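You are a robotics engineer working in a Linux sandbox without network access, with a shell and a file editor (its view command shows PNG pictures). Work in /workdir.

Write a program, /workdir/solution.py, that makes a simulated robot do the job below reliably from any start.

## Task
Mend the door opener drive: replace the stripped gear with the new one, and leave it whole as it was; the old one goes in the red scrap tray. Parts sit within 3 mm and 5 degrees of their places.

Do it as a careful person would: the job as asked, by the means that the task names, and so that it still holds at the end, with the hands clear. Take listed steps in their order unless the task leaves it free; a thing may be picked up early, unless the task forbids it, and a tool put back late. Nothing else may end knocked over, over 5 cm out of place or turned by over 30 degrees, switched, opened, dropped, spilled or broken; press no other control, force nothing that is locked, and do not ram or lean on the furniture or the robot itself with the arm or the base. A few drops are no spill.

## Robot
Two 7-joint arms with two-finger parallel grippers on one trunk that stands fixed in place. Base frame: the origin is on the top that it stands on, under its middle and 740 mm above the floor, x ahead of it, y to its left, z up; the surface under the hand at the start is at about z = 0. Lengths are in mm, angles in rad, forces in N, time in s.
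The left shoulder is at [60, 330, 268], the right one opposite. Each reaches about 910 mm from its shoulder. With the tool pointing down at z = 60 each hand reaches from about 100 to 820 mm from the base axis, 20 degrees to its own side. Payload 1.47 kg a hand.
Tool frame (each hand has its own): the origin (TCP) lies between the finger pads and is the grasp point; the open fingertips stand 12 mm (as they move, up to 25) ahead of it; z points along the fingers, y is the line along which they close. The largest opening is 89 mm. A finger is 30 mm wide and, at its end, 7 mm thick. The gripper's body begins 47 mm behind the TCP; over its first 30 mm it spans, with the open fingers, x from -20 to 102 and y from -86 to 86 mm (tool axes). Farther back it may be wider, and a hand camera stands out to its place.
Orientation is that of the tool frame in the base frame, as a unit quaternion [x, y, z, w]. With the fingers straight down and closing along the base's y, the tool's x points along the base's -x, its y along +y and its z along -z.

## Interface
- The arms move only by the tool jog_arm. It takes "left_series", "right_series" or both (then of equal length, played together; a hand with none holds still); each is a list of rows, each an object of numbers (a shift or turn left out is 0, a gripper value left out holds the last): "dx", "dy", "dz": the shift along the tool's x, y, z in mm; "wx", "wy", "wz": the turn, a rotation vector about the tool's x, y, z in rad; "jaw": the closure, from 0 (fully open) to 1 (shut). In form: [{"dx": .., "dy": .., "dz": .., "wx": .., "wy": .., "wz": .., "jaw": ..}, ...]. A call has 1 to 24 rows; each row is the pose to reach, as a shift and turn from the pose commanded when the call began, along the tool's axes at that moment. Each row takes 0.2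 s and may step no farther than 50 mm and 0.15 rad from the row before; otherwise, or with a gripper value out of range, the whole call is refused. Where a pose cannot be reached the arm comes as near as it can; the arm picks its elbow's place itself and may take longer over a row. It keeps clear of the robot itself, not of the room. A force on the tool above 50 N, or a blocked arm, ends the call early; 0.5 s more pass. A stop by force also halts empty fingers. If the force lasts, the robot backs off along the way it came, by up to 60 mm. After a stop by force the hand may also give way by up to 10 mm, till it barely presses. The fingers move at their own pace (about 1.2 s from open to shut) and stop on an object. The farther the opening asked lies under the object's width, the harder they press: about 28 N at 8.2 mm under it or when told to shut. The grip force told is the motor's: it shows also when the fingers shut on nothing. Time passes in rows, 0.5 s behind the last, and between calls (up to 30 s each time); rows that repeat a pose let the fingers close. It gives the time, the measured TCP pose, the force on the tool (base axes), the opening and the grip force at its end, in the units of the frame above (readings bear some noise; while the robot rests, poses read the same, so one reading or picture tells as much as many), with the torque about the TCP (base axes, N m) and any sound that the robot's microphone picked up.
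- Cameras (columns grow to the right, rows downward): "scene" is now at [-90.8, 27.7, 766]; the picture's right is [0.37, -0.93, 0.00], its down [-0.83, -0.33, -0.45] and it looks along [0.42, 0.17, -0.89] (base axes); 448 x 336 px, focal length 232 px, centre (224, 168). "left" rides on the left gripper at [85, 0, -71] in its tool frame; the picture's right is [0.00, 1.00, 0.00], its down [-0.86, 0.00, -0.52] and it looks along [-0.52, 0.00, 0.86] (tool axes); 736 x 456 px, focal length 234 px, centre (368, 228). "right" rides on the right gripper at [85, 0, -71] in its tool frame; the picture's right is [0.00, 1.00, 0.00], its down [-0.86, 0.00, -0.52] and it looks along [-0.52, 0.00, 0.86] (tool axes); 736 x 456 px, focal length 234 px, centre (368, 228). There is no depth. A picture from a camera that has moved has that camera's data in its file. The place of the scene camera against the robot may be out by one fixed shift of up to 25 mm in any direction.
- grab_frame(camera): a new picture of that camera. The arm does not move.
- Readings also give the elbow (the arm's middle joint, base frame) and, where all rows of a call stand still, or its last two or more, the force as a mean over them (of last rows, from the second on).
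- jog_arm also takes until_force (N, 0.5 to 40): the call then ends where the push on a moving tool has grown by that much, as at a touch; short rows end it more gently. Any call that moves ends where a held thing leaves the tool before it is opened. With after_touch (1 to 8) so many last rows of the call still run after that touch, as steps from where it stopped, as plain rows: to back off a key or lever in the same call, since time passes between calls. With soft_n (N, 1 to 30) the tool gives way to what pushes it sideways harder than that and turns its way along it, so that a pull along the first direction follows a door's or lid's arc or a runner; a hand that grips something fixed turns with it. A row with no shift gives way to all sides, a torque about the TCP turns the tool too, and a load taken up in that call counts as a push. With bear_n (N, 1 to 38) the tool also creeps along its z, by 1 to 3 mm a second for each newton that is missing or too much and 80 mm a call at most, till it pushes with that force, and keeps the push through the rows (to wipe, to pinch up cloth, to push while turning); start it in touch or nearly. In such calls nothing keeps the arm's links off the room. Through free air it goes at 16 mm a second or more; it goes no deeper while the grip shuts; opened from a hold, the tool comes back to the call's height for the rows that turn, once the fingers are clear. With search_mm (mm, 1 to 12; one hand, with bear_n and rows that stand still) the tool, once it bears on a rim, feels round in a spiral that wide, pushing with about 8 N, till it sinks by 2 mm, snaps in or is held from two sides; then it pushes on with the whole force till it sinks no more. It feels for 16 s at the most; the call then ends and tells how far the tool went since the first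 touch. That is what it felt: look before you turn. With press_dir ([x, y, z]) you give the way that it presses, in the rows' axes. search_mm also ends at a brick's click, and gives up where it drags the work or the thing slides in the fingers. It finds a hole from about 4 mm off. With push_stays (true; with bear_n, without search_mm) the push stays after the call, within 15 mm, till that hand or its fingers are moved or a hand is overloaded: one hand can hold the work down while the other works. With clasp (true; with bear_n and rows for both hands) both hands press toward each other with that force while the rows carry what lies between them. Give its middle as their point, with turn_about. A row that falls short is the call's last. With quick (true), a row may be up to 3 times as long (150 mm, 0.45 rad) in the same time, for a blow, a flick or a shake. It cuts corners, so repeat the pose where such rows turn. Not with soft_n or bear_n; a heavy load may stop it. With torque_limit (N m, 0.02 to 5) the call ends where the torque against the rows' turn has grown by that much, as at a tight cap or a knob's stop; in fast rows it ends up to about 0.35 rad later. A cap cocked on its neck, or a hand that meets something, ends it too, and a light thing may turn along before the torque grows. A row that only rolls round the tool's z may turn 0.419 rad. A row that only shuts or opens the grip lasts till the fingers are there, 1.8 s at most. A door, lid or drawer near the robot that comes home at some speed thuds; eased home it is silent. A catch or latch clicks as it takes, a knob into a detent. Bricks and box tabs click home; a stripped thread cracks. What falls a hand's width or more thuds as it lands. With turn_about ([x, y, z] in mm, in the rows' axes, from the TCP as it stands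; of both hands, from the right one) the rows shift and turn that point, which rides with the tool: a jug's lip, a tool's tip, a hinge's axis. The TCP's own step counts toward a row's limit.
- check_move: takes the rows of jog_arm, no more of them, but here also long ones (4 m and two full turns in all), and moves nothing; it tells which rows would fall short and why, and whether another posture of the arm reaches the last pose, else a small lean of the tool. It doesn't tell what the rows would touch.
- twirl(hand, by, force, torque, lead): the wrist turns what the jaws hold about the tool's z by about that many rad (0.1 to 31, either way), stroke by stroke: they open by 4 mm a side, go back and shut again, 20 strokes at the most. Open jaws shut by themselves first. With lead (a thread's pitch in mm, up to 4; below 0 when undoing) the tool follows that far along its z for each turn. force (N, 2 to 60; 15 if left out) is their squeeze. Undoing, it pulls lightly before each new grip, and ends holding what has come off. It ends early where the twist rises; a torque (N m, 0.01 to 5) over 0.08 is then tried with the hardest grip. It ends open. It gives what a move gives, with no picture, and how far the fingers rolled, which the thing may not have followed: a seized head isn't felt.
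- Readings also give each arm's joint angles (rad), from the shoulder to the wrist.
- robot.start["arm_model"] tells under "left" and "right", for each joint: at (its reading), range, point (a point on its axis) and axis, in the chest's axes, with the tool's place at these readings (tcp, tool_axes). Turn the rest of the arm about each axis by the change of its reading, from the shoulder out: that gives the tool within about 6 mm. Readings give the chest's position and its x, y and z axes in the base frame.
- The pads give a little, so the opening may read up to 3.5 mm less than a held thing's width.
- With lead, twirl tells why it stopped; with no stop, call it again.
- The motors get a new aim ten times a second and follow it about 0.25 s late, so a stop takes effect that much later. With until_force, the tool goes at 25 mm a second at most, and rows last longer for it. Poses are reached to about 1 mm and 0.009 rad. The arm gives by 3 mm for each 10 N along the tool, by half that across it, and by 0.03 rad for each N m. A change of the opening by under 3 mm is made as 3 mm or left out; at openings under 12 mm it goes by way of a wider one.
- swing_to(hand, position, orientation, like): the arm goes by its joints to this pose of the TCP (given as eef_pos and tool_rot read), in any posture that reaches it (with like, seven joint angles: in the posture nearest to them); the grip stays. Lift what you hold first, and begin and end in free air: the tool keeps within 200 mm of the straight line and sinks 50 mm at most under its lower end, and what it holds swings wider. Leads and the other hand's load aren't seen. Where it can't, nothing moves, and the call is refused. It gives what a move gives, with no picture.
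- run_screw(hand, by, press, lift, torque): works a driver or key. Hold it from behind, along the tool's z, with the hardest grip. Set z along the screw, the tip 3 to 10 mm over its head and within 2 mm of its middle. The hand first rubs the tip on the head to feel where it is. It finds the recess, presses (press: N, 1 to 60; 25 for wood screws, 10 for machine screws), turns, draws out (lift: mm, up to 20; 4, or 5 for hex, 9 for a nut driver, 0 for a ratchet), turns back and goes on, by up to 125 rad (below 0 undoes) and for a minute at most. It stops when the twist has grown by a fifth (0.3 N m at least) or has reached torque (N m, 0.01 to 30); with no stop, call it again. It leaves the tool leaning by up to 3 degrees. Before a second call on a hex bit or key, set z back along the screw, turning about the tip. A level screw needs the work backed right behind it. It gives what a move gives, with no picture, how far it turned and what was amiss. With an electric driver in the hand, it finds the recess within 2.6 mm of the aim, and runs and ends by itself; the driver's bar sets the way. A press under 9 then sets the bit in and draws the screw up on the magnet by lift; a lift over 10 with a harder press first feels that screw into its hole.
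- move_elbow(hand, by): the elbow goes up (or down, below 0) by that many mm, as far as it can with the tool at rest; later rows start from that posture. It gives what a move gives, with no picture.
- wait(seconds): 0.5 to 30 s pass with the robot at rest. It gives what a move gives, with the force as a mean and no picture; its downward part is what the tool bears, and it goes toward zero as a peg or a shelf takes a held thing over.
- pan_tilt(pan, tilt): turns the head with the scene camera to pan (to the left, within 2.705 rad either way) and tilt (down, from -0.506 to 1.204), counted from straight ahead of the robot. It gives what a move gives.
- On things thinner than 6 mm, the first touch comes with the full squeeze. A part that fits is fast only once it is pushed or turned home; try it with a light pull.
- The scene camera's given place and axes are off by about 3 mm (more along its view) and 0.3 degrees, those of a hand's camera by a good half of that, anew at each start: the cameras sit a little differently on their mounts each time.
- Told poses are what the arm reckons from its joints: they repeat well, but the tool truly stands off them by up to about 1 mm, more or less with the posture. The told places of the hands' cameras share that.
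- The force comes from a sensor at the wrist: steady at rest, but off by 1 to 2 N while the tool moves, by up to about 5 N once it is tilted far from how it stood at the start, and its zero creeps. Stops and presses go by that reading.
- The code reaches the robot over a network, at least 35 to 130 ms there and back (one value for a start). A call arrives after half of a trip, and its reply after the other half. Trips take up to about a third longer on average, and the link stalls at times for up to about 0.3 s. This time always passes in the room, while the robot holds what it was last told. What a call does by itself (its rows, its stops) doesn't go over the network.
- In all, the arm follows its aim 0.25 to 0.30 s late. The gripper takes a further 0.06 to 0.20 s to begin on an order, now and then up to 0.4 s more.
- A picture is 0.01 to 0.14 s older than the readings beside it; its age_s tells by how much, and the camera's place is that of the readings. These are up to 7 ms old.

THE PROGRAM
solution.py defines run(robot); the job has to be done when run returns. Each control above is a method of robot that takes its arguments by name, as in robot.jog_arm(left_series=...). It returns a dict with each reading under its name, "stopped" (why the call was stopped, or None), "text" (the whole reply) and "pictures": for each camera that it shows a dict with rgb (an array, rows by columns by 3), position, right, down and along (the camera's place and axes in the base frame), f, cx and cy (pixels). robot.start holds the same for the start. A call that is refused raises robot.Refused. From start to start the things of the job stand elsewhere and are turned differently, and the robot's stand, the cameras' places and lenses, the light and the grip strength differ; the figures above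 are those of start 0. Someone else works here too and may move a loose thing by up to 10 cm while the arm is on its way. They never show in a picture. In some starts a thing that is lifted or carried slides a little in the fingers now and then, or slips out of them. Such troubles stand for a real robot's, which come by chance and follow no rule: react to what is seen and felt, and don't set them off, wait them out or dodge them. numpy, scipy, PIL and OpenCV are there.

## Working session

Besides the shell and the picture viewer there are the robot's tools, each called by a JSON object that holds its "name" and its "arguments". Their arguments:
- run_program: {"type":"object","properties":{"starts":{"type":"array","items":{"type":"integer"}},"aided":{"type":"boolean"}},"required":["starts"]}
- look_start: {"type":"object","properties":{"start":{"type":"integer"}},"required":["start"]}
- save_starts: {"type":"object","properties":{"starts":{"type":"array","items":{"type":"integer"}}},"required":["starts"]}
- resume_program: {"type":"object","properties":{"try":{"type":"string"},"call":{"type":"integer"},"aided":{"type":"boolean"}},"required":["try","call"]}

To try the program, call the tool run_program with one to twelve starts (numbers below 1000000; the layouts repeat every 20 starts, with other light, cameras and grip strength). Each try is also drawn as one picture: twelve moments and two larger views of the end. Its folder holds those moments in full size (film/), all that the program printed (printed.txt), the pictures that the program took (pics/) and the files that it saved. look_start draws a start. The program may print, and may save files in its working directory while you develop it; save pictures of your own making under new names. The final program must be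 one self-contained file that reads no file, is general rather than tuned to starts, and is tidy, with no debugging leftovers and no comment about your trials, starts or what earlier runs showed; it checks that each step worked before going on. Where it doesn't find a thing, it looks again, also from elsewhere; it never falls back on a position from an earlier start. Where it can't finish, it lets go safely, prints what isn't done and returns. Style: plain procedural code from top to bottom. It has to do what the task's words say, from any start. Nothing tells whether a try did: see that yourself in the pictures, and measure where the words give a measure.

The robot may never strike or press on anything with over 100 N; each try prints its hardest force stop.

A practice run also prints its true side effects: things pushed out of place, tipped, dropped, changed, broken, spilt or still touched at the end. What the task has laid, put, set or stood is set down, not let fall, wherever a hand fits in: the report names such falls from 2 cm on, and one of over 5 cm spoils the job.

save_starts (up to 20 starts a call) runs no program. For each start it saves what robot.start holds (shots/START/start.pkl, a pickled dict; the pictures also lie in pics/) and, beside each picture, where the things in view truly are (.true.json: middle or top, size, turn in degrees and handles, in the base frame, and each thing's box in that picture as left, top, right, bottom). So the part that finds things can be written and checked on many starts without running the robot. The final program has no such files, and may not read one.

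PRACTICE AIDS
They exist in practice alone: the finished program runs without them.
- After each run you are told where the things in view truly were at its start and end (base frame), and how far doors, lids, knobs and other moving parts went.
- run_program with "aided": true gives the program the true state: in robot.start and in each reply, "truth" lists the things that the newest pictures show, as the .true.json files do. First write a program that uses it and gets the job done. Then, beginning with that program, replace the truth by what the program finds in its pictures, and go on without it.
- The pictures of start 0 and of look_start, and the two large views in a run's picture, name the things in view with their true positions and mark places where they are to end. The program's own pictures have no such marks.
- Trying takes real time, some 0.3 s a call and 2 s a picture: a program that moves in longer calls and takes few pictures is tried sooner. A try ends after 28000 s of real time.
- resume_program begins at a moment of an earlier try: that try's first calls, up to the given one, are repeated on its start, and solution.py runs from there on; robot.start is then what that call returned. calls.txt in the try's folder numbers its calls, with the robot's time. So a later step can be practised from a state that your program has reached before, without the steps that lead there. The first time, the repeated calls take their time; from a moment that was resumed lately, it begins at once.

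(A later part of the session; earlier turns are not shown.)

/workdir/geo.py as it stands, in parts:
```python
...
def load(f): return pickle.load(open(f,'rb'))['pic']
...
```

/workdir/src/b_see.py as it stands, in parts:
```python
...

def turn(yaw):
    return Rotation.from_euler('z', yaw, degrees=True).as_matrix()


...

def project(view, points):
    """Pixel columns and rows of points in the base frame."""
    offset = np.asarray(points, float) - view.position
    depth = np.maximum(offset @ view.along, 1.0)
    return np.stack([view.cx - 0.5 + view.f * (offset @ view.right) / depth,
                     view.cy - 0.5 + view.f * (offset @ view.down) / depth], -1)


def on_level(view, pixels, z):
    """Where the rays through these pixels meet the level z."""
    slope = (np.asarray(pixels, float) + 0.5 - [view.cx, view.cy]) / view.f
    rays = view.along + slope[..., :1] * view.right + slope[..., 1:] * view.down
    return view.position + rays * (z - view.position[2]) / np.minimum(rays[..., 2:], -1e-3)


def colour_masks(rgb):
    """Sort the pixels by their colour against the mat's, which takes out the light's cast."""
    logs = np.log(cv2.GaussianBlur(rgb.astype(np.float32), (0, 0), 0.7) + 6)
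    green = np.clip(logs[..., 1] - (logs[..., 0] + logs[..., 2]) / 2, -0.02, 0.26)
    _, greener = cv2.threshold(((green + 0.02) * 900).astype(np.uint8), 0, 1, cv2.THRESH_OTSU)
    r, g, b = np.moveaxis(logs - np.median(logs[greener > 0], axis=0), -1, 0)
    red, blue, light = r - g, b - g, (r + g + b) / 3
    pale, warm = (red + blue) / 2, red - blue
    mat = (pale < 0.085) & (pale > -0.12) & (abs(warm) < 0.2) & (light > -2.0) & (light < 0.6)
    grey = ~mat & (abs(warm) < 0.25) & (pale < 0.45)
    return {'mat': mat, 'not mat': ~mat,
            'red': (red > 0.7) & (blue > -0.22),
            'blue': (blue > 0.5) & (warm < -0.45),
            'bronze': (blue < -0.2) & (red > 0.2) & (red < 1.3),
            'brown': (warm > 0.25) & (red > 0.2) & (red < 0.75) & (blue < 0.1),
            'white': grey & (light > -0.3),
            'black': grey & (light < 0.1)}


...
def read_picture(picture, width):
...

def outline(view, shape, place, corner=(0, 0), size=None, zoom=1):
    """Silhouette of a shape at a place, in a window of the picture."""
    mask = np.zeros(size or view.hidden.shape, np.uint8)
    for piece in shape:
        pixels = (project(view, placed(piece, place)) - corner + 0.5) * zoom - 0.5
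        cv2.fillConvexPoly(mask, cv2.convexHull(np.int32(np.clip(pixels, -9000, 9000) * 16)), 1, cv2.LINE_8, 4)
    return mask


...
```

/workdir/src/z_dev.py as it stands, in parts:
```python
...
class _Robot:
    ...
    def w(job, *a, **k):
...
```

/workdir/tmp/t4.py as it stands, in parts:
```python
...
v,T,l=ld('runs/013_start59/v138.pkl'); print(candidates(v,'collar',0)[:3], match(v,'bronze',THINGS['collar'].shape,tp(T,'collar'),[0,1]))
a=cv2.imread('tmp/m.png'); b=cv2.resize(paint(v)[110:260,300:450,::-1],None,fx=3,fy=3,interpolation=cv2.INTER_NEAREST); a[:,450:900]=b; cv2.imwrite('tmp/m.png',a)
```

```bash
cd /workdir
mkdir -p old_v1 && cp src/* old_v1/
grep -h -B3 -A1 "slipped" runs/01[23]*/log.txt | grep -v PIC | cut -c1-170; echo; grep -n "put_on_shaft\|press_home" runs/013_start42/log.txt | cut -c1-150 | tail -32
```

```text
119 205.4 jaws<grasp<take_off_mat l [391.1 443.8  26.7] F [0.1 0.  0.3] w 22.8  
121 207.0 rise<take_off_mat l [390.1 443.8  67.9] F [-0.1  0.1  0.1] w 0.0 stopped in row 6 (left hand): the held thing left the tool; the commanded pose is now the measu
!! Setback the collar slipped out of the fingers
--
158 262.5 rise<take_off_mat l [405.7 -51.3 152.4] F [ 0.3 -0.1 -0.4] w 30.0  
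   ahead -0.2 drop 26.5
159 263.6 travel<put_on_shaft l [392.1  16.  152.6] F [ 0.3  0.  -0.1] w 0.0 stopped in row 4 (left hand): the held thing left the tool; the commanded pose is now the mea
!! Setback the bridge slipped out of the fingers
--
93 158.3 jaws<grasp<take_off_mat l [ 225.  -140.7   42.4] F [-0.3  0.2  0.6] w 26.1  
95 160.6 rise<take_off_mat l [ 225.2 -140.5  102.4] F [-0.1  0.5  0.1] w 0.0 stopped in row 8 (left hand): the held thing left the tool; the commanded pose is now the mea
!! Setback the stripped gear slipped out of the fingers
--
24 32.0 rise<take_off_shaft l [329.6 151.  152.5] F [ 0.3  0.  -0.2] w 20.8  
   spot [315. 310.]
25 34.3 travel<set_down<put_on_mat l [315.4 300.4 152.1] F [ 0.1 -0.1  0. ] w 0.0 stopped in row 8 (left hand): the held thing left the tool; the commanded pose is now th
!! Setback the cap slipped out of the fingers

179:154 285.2 press_home<put_on_shaft l [281.9 300.1 101.1] F [-4.3  2.2 16.8] w 16.8  
180:155 286.0 press_home<put_on_shaft l [282.  300.1 101. ] F [-5.8  2.  21.4] w 17.3  
181:156 286.9 press_home<put_on_shaft l [282.  300.2 101. ] F [-5.9  0.5 25.1] w 17.3  
182:157 287.8 press_home<put_on_shaft l [281.9 300.2 100.9] F [-5.1  2.4 26.8] w 17.3  
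183:158 288.7 press_home<put_on_shaft l [281.6 300.4  99.9] F [-6.5 -0.6 29.7] w 17.3  snap
184:159 290.4 press_home<put_on_shaft l [277.5 301.5 103. ] F [ 6.9 -0.9 -6.9] w 17.6  
185:160 291.7 rise<put_on_shaft l [276.7 302.  151.8] F [ 0.1 -0.1  0. ] w 16.3  
202:173 314.0 travel<put_on_shaft l [280.  300.6 151.3] F [-0.2  0.  -0.1] w 29.6  
204:175 316.7 lower<put_on_shaft l [280.5 300.5 123.9] F [-1.4 -0.8 -0.4] w 29.6 TOUCH 
205:176 320.6 put_on_shaft l [279.8 299.6 101. ] F [-0.3  0.2  0.7] w 29.6 stopped in row 3 (left hand): it sank and bears again, or is held from two 
206:177 PIC _peek<put_on_shaft true [280.0, 300.0, 82.0] [75.0, 89.0] tilt 0 yaw -91.0  INHAND [0.2 0.4 0.6]
207:178 321.7 jaws<let_go<put_on_shaft l [280.  299.8 101. ] F [0.  0.  0.1] w 47.7  
208:179 323.0 rise<put_on_shaft l [279.7 299.9 152.2] F [-0.1  0.  -0.1] w 47.7  
226:193 344.7 travel<put_on_shaft l [280.5 298.6 151.9] F [0.1 0.2 0. ] w 20.8  
228:195 347.4 lower<put_on_shaft l [280.8 298.5 123.9] F [-0.7  0.5  0.8] w 20.8 TOUCH 
229:196 350.1 put_on_shaft l [280.1 298.9 117.4] F [-0.4 -0.1  1.1] w 20.8 stopped in row 3 (left hand): it sank and bears again, or is held from two 
230:197 PIC _peek<put_on_shaft true [280.0, 300.0, 98.0] [90.0, 106.0] tilt 0 yaw -90.0  INHAND [-0.1  1.1 -0.3]
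231:198 351.8 jaws<let_go<put_on_shaft l [280.2 298.9 117.4] F [ 0.1 -0.1  0.2] w 39.2  
232:199 352.8 rise<press_home<put_on_shaft l [280.2 299.1 137.8] F [0.  0.  0.1] w 39.2  
233:200 354.3 press_home<put_on_shaft l [281.  300.4 137.6] F [-0.1  0.   0.1] w 0.0  
234:201 355.2 jaws<press_home<put_on_shaft l [280.9 300.4 137.6] F [ 0.1 -0.1  0.1] w 0.0  
235:202 356.7 lower<press_home<put_on_shaft l [280.7 300.1 130.1] F [ 0.  -0.2  0.6] w 0.0 TOUCH 
236:203 357.6 press_home<put_on_shaft l [280.9 300.1 130. ] F [-1.8  0.3  4.8] w 0.0  
237:204 358.4 press_home<put_on_shaft l [280.8 300.2 130. ] F [-0.8 -0.9  6.1] w 0.0  
238:205 359.3 press_home<put_on_shaft l [280.9 300.  129.8] F [-3.7  1.9 11.5] w 0.0  
239:206 360.2 press_home<put_on_shaft l [281.  300.2 129.7] F [-5.7  0.3 15.9] w 0.0  
240:207 361.1 press_home<put_on_shaft l [280.9 300.1 129.7] F [-6.1  1.5 19.8] w 0.0  
241:208 362.0 press_home<put_on_shaft l [280.8 300.2 129.6] F [-4.2  0.2 20.5] w 0.0  
242:209 362.9 press_home<put_on_shaft l [281.2 299.9 129.4] F [-6.1  0.7 24.8] w 0.0  
243:210 363.8 press_home<put_on_shaft l [280.7 300.  128.6] F [-6.6  2.  27.9] w 0.0  snap
244:211 365.4 press_home<put_on_shaft l [276.2 301.  135. ] F [-0.1 -0.1  0.1] w 0.0  
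245:212 366.3 rise<put_on_shaft l [276.1 301.3 151.8] F [ 0.2 -0.1  0. ] w 0.0  
```

```bash
cd /workdir && ls . src old_v1 runs | head -90 && python3 - <<'EOF'
import json
d=json.load(open('start0/pics/000_scene.true.json')) if __import__('os').path.exists('start0/pics/000_scene.true.json') else None
import glob
f=glob.glob('shots/0/pics/*scene.true.json') or glob.glob('shots/0/*scene.true.json')
print(f)
d=json.load(open(f[0]))
t=d.get('things',d) if isinstance(d,dict) else d
for x in t: print({k:v for k,v in x.items() if k not in('box',)})
EOF
```

```text
.:
build.sh
e1.py
e2.py
e3.py
e4.py
e5.py
e6.py
e7.py
e8.py
e9.py
geo.py
kin.py
lib.py
main.py
mont.py
old_v1
pics
runs
shots
solution.py
src
start0
tmp
tv.py

old_v1:
a_head.py
b_see.py
c_move.py
d_map.py
e_job.py
z_dev.py

runs:
002_start0
003_start0
004_start0
005_start0
006_start0
007_start0
008_start0
009_start0
010_start13
010_start15
010_start16
010_start8
011_start21
011_start22
011_start24
011_start25
011_start26
011_start29
011_start31
011_start33
011_start35
011_start37
011_start38
011_start39
012_start41
012_start44
013_start40
013_start42
013_start43
013_start44
013_start45
013_start46
013_start49
013_start51
013_start53
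013_start55
013_start58
013_start59

src:
a_head.py
b_see.py
c_move.py
d_map.py
e_job.py
z_dev.py
['shots/0/pics/000_scene.true.json']
{'name': 'new gear', 'centre': [361.0, 436.0, 15.0], 'size': [71.0, 71.0, 30.0], 'yaw': 72.0, 'tilt': 0, 'foot_top_z': [0.0, 30.0]}
{'name': 'blue limit pinion', 'centre': [380.0, 250.0, 82.0], 'size': [30.0, 30.0, 14.0], 'yaw': -90.0, 'tilt': 0, 'foot_top_z': [75.0, 89.0]}
{'name': 'bearing bridge', 'centre': [380.0, 250.0, 75.0], 'size': [136.0, 30.0, 20.0], 'yaw': -90.0, 'tilt': 0, 'foot_top_z': [65.0, 85.0]}
{'name': 'red shaft cap', 'centre': [380.0, 250.0, 97.0], 'size': [21.0, 21.0, 15.0], 'yaw': -90.0, 'tilt': 0, 'foot_top_z': [89.0, 104.0]}
{'name': 'stripped gear', 'centre': [380.0, 250.0, 37.0], 'size': [71.0, 71.0, 30.0], 'yaw': -90.0, 'tilt': 0, 'foot_top_z': [22.0, 52.0]}
{'name': 'scrap tray', 'top': [261.0, -35.0, 4.0], 'size': [154.0, 114.0], 'yaw': -121.0}
{'name': 'red scrap tray', 'centre': [261.0, -35.0, 13.0], 'size': [160.0, 120.0, 25.0], 'yaw': -121.0, 'tilt': 0, 'foot_top_z': [0.0, 25.0]}
{'name': 'leaflet', 'centre': [641.0, 255.0, 133.0], 'size': [420.0, 193.0, 265.0], 'yaw': -93.0, 'tilt': 0, 'foot_top_z': [0.0, 265.0]}
```

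```bash
cd /workdir; python3 - <<'EOF'
import json,glob
for s in range(20):
    T={}
    for f in glob.glob(f'shots/{s}/pics/*.true.json'):
        d=json.load(open(f)); t=d.get('things',d) if isinstance(d,dict) else d
        for x in t: T[x['name']]=x
    o=[]
    for n,x in T.items():
        if n in('blue limit pinion','bearing bridge','stripped gear','scrap tray','bronze thrust collar') or 'centre' not in x: continue
        c=x['centre']; o.append('%s(%d,%d%s)'%(n.split()[-1][:7],c[0],c[1],'' if n in('new gear','red shaft cap') else ' y%d'%x['yaw'] if 'tray' in n else ' %s y%d'%([int(v) for v in x['size']],x['yaw'])))
    print(s,' '.join(o).replace(', ',','))
EOF
```

```text
0 gear(361,436) cap(380,250) tray(261,-35 y-121) leaflet(641,255 [420,193,265] y-93)
1 gear(423,243) cap(380,0) tray(227,-231 y-76) leaflet(617,37 [420,193,265] y-88)
2 gear(306,555) cap(280,300) leaflet(511,302 [420,193,265] y-83) tray(330,-58 y-124) defende(550,850 [126,191,82] y-70)
3 gear(338,488) cap(380,300) leaflet(595,318 [420,193,265] y-91) tray(434,-49 y-110)
4 gear(181,217) cap(330,150) leaflet(548,83 [420,193,265] y-90) tray(343,-215 y-111)
5 gear(351,359) cap(330,50) leaflet(536,170 [420,193,265] y-87) tray(335,-312 y-56)
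6 gear(489,219) cap(380,0) leaflet(656,-75 [420,193,265] y-90) tray(228,-202 y-70)
7 gear(425,261) cap(380,0) leaflet(606,67 [420,193,265] y-89) tray(186,-196 y-107)
8 gear(446,272) cap(380,100) tray(335,-248 y-114) leaflet(659,122 [420,193,265] y-88)
9 gear(303,529) cap(330,300) leaflet(595,320 [420,193,265] y-92) tray(177,-9 y-76)
10 gear(325,491) cap(330,300) tray(228,10 y-121) leaflet(615,392 [420,193,265] y-93)
11 gear(287,279) cap(330,50) tray(235,-246 y-102) leaflet(607,45 [420,193,265] y-88)
12 gear(336,473) cap(330,300) leaflet(614,403 [420,193,265] y-91) tray(197,-7 y-53)
13 gear(182,203) cap(330,200) tray(169,1 y-67) leaflet(589,119 [420,193,265] y-88)
14 gear(259,227) cap(330,50) leaflet(598,-1 [420,193,265] y-92) tray(247,-243 y-113)
15 gear(469,255) cap(380,0) leaflet(654,72 [420,193,265] y-93) tray(261,-323 y-71)
16 gear(426,309) cap(380,100) leaflet(648,170 [420,193,265] y-89) tray(179,-88 y-122) defende(650,650 [126,191,82] y-70)
17 gear(415,517) cap(380,200) leaflet(625,211 [420,193,265] y-78) tray(220,-37 y-69) defende(650,750 [126,191,82] y-70)
18 gear(214,49) cap(330,150) leaflet(559,222 [420,193,265] y-81) tray(333,-171 y-55)
19 gear(212,244) cap(380,100) tray(273,-198 y-99) leaflet(649,159 [420,193,265] y-93)
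```

```bash
cd /workdir && python3 - <<'EOF'
import numpy as np,cv2,glob
ims=[]
for d in sorted(glob.glob('runs/013_start*'))[:8]:
    m=np.load(d+'/map.npy'); im=np.zeros(m.shape[1:]+(3,),np.uint8)+200; im[m[0]]=(0,140,0); im[m[1]]=(40,40,40)
    im=cv2.resize(im[::-1,::-1],None,fx=1.5,fy=1.5,interpolation=0); cv2.putText(im,d[-2:],(5,20),0,0.7,(0,0,255),2); ims.append(im)
cv2.imwrite('tmp/m.png',np.vstack([np.hstack(ims[i:i+2]) for i in range(0,8,2)]))
EOF
```

```text
(no output)
```

View /workdir/tmp/m.png

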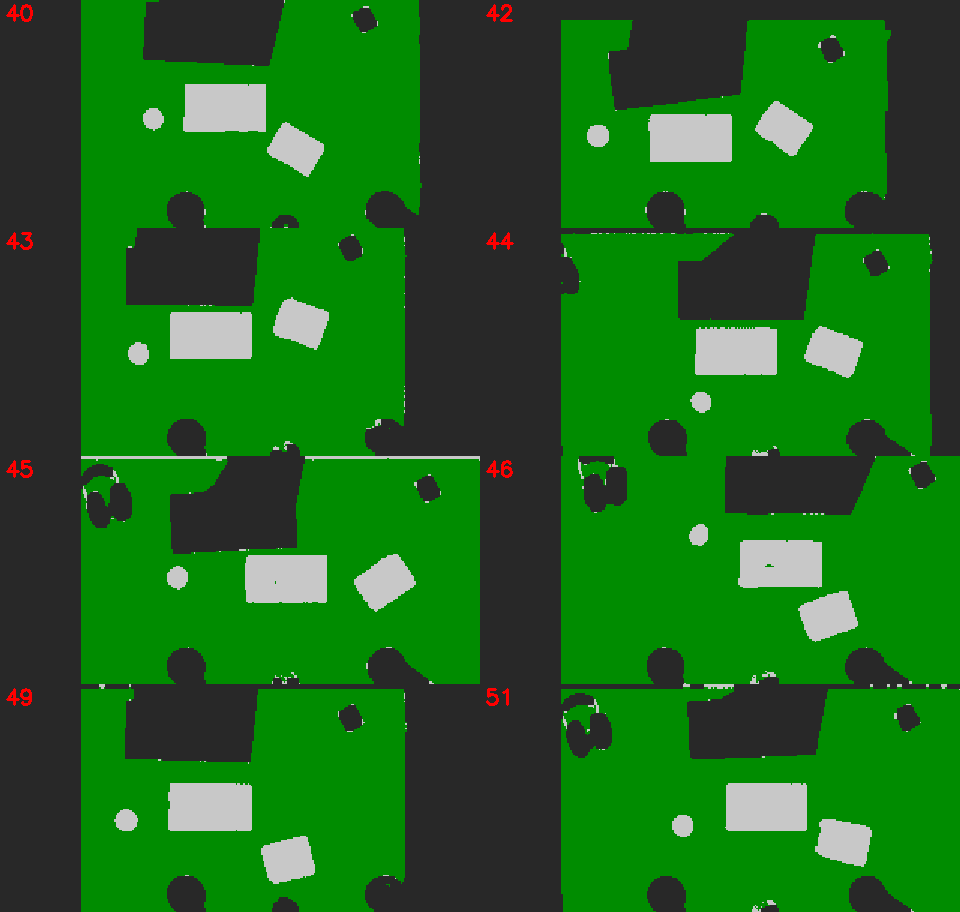

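```bash
cd /workdir && cat > src/a_head.py <<'EOF'
"""Replace the stripped gear of the door opener drive.

Cap, pinion, bridge and collar come off the shaft and wait on the mat, the stripped
gear goes into the scrap tray, and the stack is built up again on the new gear.

Lengths are in mm, forces in N, angles in degrees.
A thing's place is (x, y, z, yaw, tilt): where its foot would be if it were stood upright
about its middle. A hand's pose is (x, y, z, yaw, pitch) of the TCP.
"""
from types import SimpleNamespace

import cv2
import numpy as np
from scipy.optimize import minimize
from scipy.spatial.transform import Rotation


class Unfinished(Exception):
    """The job can't be taken any further."""


class Setback(Exception):
    """A step did not go as planned, and has to be begun again."""


# ---------------------------------------------------------------- the things

def cylinder(radius, bottom, top):
    turns = np.linspace(0, 2 * np.pi, 32, endpoint=False)
    return np.array([[radius * np.cos(a), radius * np.sin(a), z] for a in turns for z in (bottom, top)])


def box(x0, x1, y0, y1, z0, z1, spacing=1000):
    """A box's corners or, with a spacing, a lattice of points that fills it."""
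    ticks = [np.linspace(a, b, 2 + int(abs(b - a) / spacing)) for a, b in ((x0, x1), (y0, y1), (z0, z1))]
    return np.stack(np.meshgrid(*ticks), -1).reshape(-1, 3)


def thing(colour, shape, **more):
    points = np.vstack(shape)
    return SimpleNamespace(colour=colour, shape=shape, half=np.ptp(points[:, :2], axis=0) / 2,
                           height=points[:, 2].max(), **more)


# shape: convex pieces that show in the thing's colour; seat: height of its foot on the shaft;
# face: height over its foot of the face round its bore; width, grip: the jaws' opening on it
# and the fingertips' height over its foot.
GEAR = [cylinder(34, 0, 12.3), cylinder(13, 0, 30)]
BRIDGE = [box(-68, 68, -15, 15, 0, 10), box(22, 43, -8, 8, 0, 20), box(-43, -22, -8, 8, 0, 20)]
TRAY = [np.vstack([cylinder(10, 0, 25) + [x, y, 0] for x in (-70, 70) for y in (-50, 50)])]
PLATE, MOTOR = box(-86, 194, -63, 97, 0, 4), box(88, 165, 12, 85, 0, 62)
FITTINGS = [box(95, 172, -36, -4, 0, 35), box(-48, 90, 34, 56, 0, 42), box(-62, -42, -10, 10, 0, 78),
            box(42, 62, -10, 10, 0, 78), cylinder(14, 0, 22), cylinder(6, 0, 98.6)]
THINGS = {
    'cap': thing('red', [cylinder(10.5, 0, 15)], seat=89, face=15, width=21, grip=1.5),
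    'pinion': thing('blue', [cylinder(14.3, 0, 14)], seat=75, face=14, width=29.5, grip=1.5),
    'bridge': thing('black', BRIDGE, seat=65, face=10, width=30, grip=1.5),
    'collar': thing('bronze', [cylinder(11.5, 0, 12)], seat=52, face=12, width=23, grip=1.5),
    'stripped gear': thing('brown', GEAR, seat=22, face=30, width=26, grip=17),
    'new gear': thing('white', GEAR, seat=22, face=30, width=26, grip=17),
    'tray': thing('red', TRAY),
    'drive': thing('not mat', [PLATE, MOTOR]),
    'fittings': thing('not mat', FITTINGS),
}
STACK = ['cap', 'pinion', 'bridge', 'collar']
CLICKING = ['cap', 'bridge']
SHAFT_TOP = 98.6
FLOOR = 4          # thickness of the drive's plate and of the tray's bottom


def wrap(angle, period=360):
    return (angle + period / 2) % period - period / 2


def turn(yaw, tilt=0):
    (cy, ct), (sy, st) = np.cos(np.radians([yaw, tilt])), np.sin(np.radians([yaw, tilt]))
    return np.array([[cy * ct, -sy, cy * st], [sy * ct, cy, sy * st], [-st, 0, ct]])


def placed(name, place):
    """The pieces of a thing at a place."""
    axes, middle = turn(*place[3:]), np.array([0, 0, THINGS[name].height / 2])
    return [(piece - middle) @ axes.T + middle + place[:3] for piece in THINGS[name].shape]


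def beyond(name, place, points):
    """How far these points lie outside the footprint of a thing; below 0 inside it."""
    local = (np.asarray(points)[..., :2] - place[:2]) @ turn(place[3])[:2, :2]
    corners = THINGS[name].shape[0][:, :2]
    return np.maximum(corners.min(0) - local, local - corners.max(0)).max(-1)


def distance(one, other):
    """Measured on the level."""
    return np.linalg.norm(np.asarray(one)[..., :2] - np.asarray(other)[..., :2], axis=-1)
EOF
python3 - <<'EOF'
import re
s=open('/workdir/old_v1/b_see.py').read()
head=s[:s.index('def turn(yaw)')]
mid=s[s.index('def project('):s.index('def outline(')]
mid=mid.replace("(blue < -0.2) & (red > 0.2) & (red < 1.3)","(blue < -0.2) & (warm > 0.45) & (red > 0.03) & (red < 1.3)")
tail='''def window_on(view, name, place):
    """The part of a picture round a thing: +1 where it shows the thing's colour, -1 where not, 0 where hidden."""
    pixels = project(view, np.vstack(placed(name, place)))
    extent = np.ptp(pixels, axis=0).max()
    limit = np.array(view.hidden.shape[::-1])
    low = np.clip(pixels.min(0) - 8 - 0.25 * extent, 0, limit - 8).astype(int)
    high = np.clip(pixels.max(0) + 8 + 0.25 * extent, low + 8, limit).astype(int)
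    cut = np.s_[low[1]:high[1], low[0]:high[0]]
    found = (view.masks[THINGS[name].colour][cut] & ~view.hidden[cut]).astype(np.uint8)
    contours, nesting = cv2.findContours(found, cv2.RETR_CCOMP, cv2.CHAIN_APPROX_SIMPLE)
    holes = [c for i, c in enumerate(contours) if nesting[0, i, 3] >= 0 and cv2.contourArea(c) < 0.3 * extent ** 2]
    cv2.drawContours(found, holes, -1, 1, cv2.FILLED)
    zoom = int(np.clip(400 // (high - low).max(), 1, 4))
    gain = cv2.resize(np.where(view.hidden[cut], 0, 2.0 * found - 1).astype(np.float32), None, fx=zoom, fy=zoom)
    return SimpleNamespace(view=view, corner=low, zoom=zoom, extent=extent, gain=gain)


def silhouette(window, pieces):
    mask = np.zeros(window.gain.shape, np.uint8)
    for piece in pieces:
        pixels = (project(window.view, piece) - window.corner + 0.5) * window.zoom - 0.5
        cv2.fillConvexPoly(mask, cv2.convexHull(np.int32(np.clip(pixels, -9000, 9000) * 16)), 1, cv2.LINE_8, 4)
    return mask


def agreement(window, pieces):
    """From 0 to 1: how well the colour fills the silhouette and keeps within it."""
    inside = silhouette(window, pieces)
    near = cv2.distanceTransform(1 - inside, cv2.DIST_L2, 3) < window.zoom * (2 + 0.12 * window.extent)
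    inside = inside > 0
    hit, missed = (window.gain[inside] > 0).sum(), (window.gain[inside] < 0).sum()
    spilt = (window.gain[near & ~inside] > 0).sum()
    whole = cv2.contourArea(cv2.convexHull(np.float32(project(window.view, np.vstack(pieces))))) * window.zoom ** 2
    return hit / max(hit + missed + spilt, 0.75 * whole, 1)


def match(views, name, place, free):
    """Shift the free numbers of a place till the silhouettes cover the colour best. Gives place and agreement."""
    place = np.array(place, float)
    windows = [window_on(view, name, place) for view in views]
    angle = max(1.0, 57 / THINGS[name].half[0])
    steps = np.array([1, 1, 1, angle, angle])[free]

    def uncovered(values):
        place[free] = values * steps
        pieces = placed(name, place)
        return -sum(float(w.gain[silhouette(w, pieces) > 0].sum()) / w.zoom ** 2 for w in windows)

    values = place[free] / steps
    for size in (4.0, 1.0):
        simplex = values + np.vstack([np.zeros(len(free)), size * np.eye(len(free))])
        values = minimize(uncovered, values, method='Nelder-Mead',
                          options={'initial_simplex': simplex, 'xatol': 0.1, 'fatol': 1e9}).x
    place[free] = values * steps
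    return place, np.mean([agreement(window, placed(name, place)) for window in windows])


def on_the_level(name):
    """Which numbers of a place can be told from one picture."""
    return [0, 1, 3] if np.ptp(THINGS[name].half) > 1 else [0, 1]


def candidates(view, name, z):
    """All places with their foot on the level z where the thing may stand, the likeliest first."""
    item = THINGS[name]
    mask = (view.masks[item.colour] & ~view.hidden).astype(np.uint8)
    found = []
    for contour in cv2.findContours(mask, cv2.RETR_EXTERNAL, cv2.CHAIN_APPROX_NONE)[0]:
        if len(contour) < 12:
            continue
        ground = on_level(view, contour[:, 0], z + item.shape[0][:, 2].mean())[:, :2].astype(np.float32)
        centre, sides, angle = cv2.minAreaRect(ground)
        if item.half[0] < max(sides) < 3.2 * item.half[0] + item.height and min(sides) > 0.8 * item.half[1]:
            yaw = angle + (90 if sides[1] > sides[0] else 0)
            found.append(match([view], name, [*centre, z, yaw, 0], on_the_level(name)))
    return sorted(found, key=lambda entry: -entry[1])
'''
open('/workdir/src/b_see.py','w').write(head+mid+tail)
EOF
cat > src/c_move.py <<'EOF'


# ---------------------------------------------------------------- the arms

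TIP = 25           # the fingertips stand this far ahead of the TCP
TRAVEL = 152       # at this height of the TCP, hand and load clear the drive
REACH = (225, 660)  # of the wrist from the arm's foot
REST = {'left': ([330, 520, 320], [-0.2, -0.6, -0.3, 2.3, -0.15, 1.45, 1.15]),
        'right': ([270, -480, 350], [-0.1, -0.75, -0.3, 2.25, -0.2, 1.55, -1.9])}


def tool_axes(yaw, pitch=0):
    """The tool pointing down. The jaws close on the level; a pitch raises the camera's side."""
    return turn(yaw, pitch + 180)


def note(job, reply):
    job.last = reply
    job.sounds += str(reply.get('heard') or '')
    return reply


def reading(job, key):
    return np.array(job.last[f'{job.hand}_{key}'], float)


def aimed(job):
    """The commanded pose of the working hand."""
    return job.aim[job.hand].copy()


def take_measured_pose(job):
    """Count from where the tool really is. A slight lean is left for the next rows to take out."""
    axes = job.axes[job.hand] = Rotation.from_quat(reading(job, 'tool_rot')).as_matrix()
    yaw = aimed(job)[3] + wrap(np.degrees(np.arctan2(-axes[0, 1], axes[1, 1])) - aimed(job)[3])
    pitch = np.degrees(np.arctan2(axes[2, 0], -axes[2, 2]))
    job.aim[job.hand] = np.array([*reading(job, 'eef_pos'), yaw, 5 * round(pitch / 5)])


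def look(job):
    picture = job.robot.grab_frame(camera=job.hand)['pictures'][job.hand]
    return read_picture(picture, float(reading(job, 'grip_width')))


def rows_to(job, poses):
    """Rows from the commanded pose through these poses."""
    start, axes = aimed(job), job.axes[job.hand]
    lean = Rotation.from_matrix(tool_axes(*start[3:]).T @ axes).as_rotvec()
    rows = []
    for index, pose in enumerate(poses):
        left = max(0.0, 1 - 0.03 * (index + 1) / max(np.linalg.norm(lean), 1e-6))
        spin = Rotation.from_matrix(axes.T @ tool_axes(*pose[3:])) * Rotation.from_rotvec(lean * left)
        values = map(float, [*axes.T @ (pose[:3] - start[:3]), *spin.as_rotvec()])
        rows.append(dict(zip(('dx', 'dy', 'dz', 'wx', 'wy', 'wz'), values)))
    return rows


def play(job, poses, width=None, **options):
    """One jog through these poses. Tells whether it ended at a touch that was asked for."""
    start, end, rows = aimed(job), np.array(poses[-1], float), rows_to(job, poses)
    if width is not None:
        rows = [dict(row, jaw=float(np.clip(1 - width / 89.3, 0, 1))) for row in rows]
    reply = note(job, job.robot.jog_arm(**{f'{job.hand}_series': rows}, **options))
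    touched = 'as was asked' in (reply['stopped'] or '')
    fault = 'out of reach' if 'out of reach' in reply['text'] else None if touched else reply['stopped']
    if touched:
        direction = (end - start)[:3] / max(np.linalg.norm((end - start)[:3]), 1e-6)
        end[:3] = start[:3] + direction * (direction @ (reading(job, 'eef_pos') - start[:3]))
    job.aim[job.hand] = end
    job.axes[job.hand] = job.axes[job.hand] @ Rotation.from_rotvec([rows[-1][k] for k in ('wx', 'wy', 'wz')]).as_matrix()
    if fault or 'bear_n' in options:
        take_measured_pose(job)
    if job.held and reading(job, 'grip_width') < THINGS[job.held].width - 6:
        name, job.held = job.held, None
        job.places[name] = np.array([*aimed(job)[:2], foot_height(job), aimed(job)[3], 0])
        raise Setback(f'the {name} slipped out of the fingers')
    if fault and 'bear_n' not in options:
        raise Setback(f'the {job.hand} arm did not get where it was sent: {fault}')
    return touched


def foot_height(job):
    """How high the foot of the held part stands."""
    return reading(job, 'eef_pos')[2] - job.drop


def way(job, start, goal, count):
    """Poses along a straight line that is bent only to keep off the arm's own foot."""
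    base = job.bases[job.hand]
    poses = np.linspace(start, goal, count + 1)
    radius = distance(poses, base)[:, None]
    poses[:, :2] = base + (poses[:, :2] - base) * np.maximum(1, min(REACH[0], radius[0, 0], radius[-1, 0]) / radius)
    return poses


def changed(pose, xy=None, z=None, yaw=None, pitch=None):
    pose = np.array(pose, float)
    for where, value in ((slice(2), None if xy is None else xy[:2]), (2, z), (3, yaw), (4, pitch)):
        if value is not None:
            pose[where] = value
    return pose


def move_to(job, goal, width=None, step=30.0, **options):
    """Go to a pose, no farther than a step in a row. Tells whether it touched."""
    count = int(np.linalg.norm((goal - aimed(job))[3:]) / 6.5) + 1
    while np.linalg.norm(np.diff(way(job, aimed(job), goal, count)[:, :3], axis=0), axis=1).max() > step:
        count += 1
    poses = way(job, aimed(job), goal, count)
    return any(play(job, poses[first:first + 24], width, **options) for first in range(1, count + 1, 24))


def move(job, xy=None, z=None, **options):
    return move_to(job, changed(aimed(job), xy, z), **options)


def jaws(job, width):
    """Open the jaws to this width, or shut them with 0. Gives the opening reached."""
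    play(job, [aimed(job)], width)
    return float(reading(job, 'grip_width'))


def settle(job):
    """In free air, take out what the tool stands off its commanded pose."""
    goal = aimed(job)
    for _ in range(2):
        askew = Rotation.from_quat(reading(job, 'tool_rot')).inv() * Rotation.from_matrix(tool_axes(*goal[3:]))
        if np.linalg.norm(reading(job, 'eef_pos') - goal[:3]) < 1.1 and askew.magnitude() < 0.012:
            return
        take_measured_pose(job)
        move_to(job, goal)


def lower(job, z, slow=0.0, force=3.0):
    """Feel the way down to z, slowly over the last stretch. Tells whether something was touched."""
    if aimed(job)[2] > z + slow + 1 and move(job, z=z + slow, step=4.0, until_force=force):
        return True
    return slow > 0 and move(job, z=z, step=1.8, until_force=force)


def rise(job, z=TRAVEL):
    if aimed(job)[2] < z - 3:
        move(job, z=z, step=8.0 if job.held else 20.0)


def travel(job, pose, width=None):
    """Up and across to a pose, or to the travelling height over it."""
    rise(job)
    move_to(job, changed(pose, z=max(pose[2], TRAVEL)), width, step=22.0 if job.held else 35.0)
    if pose[2] <= TRAVEL:
        settle(job)


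def can_travel(job, pose):
    """Whether the working arm could travel to this pose and go down to it."""
    up, over = (changed(end, z=max(end[2], TRAVEL)) for end in (aimed(job), pose))
    poses = [up, *way(job, up, over, 14)[1:], *np.linspace(over, pose, 9)[1:]]
    return 'every row is in reach' in job.robot.check_move(**{f'{job.hand}_series': rows_to(job, poses)})['text']


def stretch(job, hand, pose):
    """How far the wrist would stand outside its reach; below 0 within it."""
    radius = distance(pose[:3] - 200 * tool_axes(*pose[3:])[:, 2], job.bases[hand])
    return max(REACH[0] - radius, radius - REACH[1])


def yaw_range(job, hand, xy):
    """The yaws that the wrist takes with ease with the tool at xy."""
    x, y = xy[:2] - job.bases[hand]
    azimuth = np.degrees(np.arctan2(y, x))
    return azimuth - 295, azimuth - 40


def usual_pose(job, hand, xy, z=TRAVEL):
    """Pointing down at xy, or as near to it as the arm comes."""
    base = job.bases[hand]
    xy = base + (xy[:2] - base) * np.clip(distance(xy, base), *REACH) / distance(xy, base)
    return np.array([*xy, z, np.clip(-90, *yaw_range(job, hand, xy)), 0])


def hand_for(job, xy):
    """The left hand, unless the right one alone reaches this point."""
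    left, right = (distance(usual_pose(job, hand, xy), xy) for hand in ('left', 'right'))
    return 'right' if right < 1 < left and xy[1] < job.bases['left'][1] - 200 else 'left'


def use_hand(job, hand):
    """Change hands; the other one goes to rest."""
    if hand != job.hand:
        travel(job, np.array([*REST[job.hand][0], -90, 0]))
        job.hand = hand


def take_posture(job):
    """Bring both arms to rest, in the posture that leaves the wrists free to turn."""
    for job.hand in ('right', 'left'):
        take_measured_pose(job)
        at = aimed(job)
        move(job, [min(at[0], 340), at[1]], max(at[2], 350))
        position, joints = REST[job.hand]
        note(job, job.robot.swing_to(hand=job.hand, position=position, like=joints,
                                     orientation=Rotation.from_matrix(tool_axes(-90)).as_quat().tolist()))
        take_measured_pose(job)
EOF
```

```text
(no output)
```

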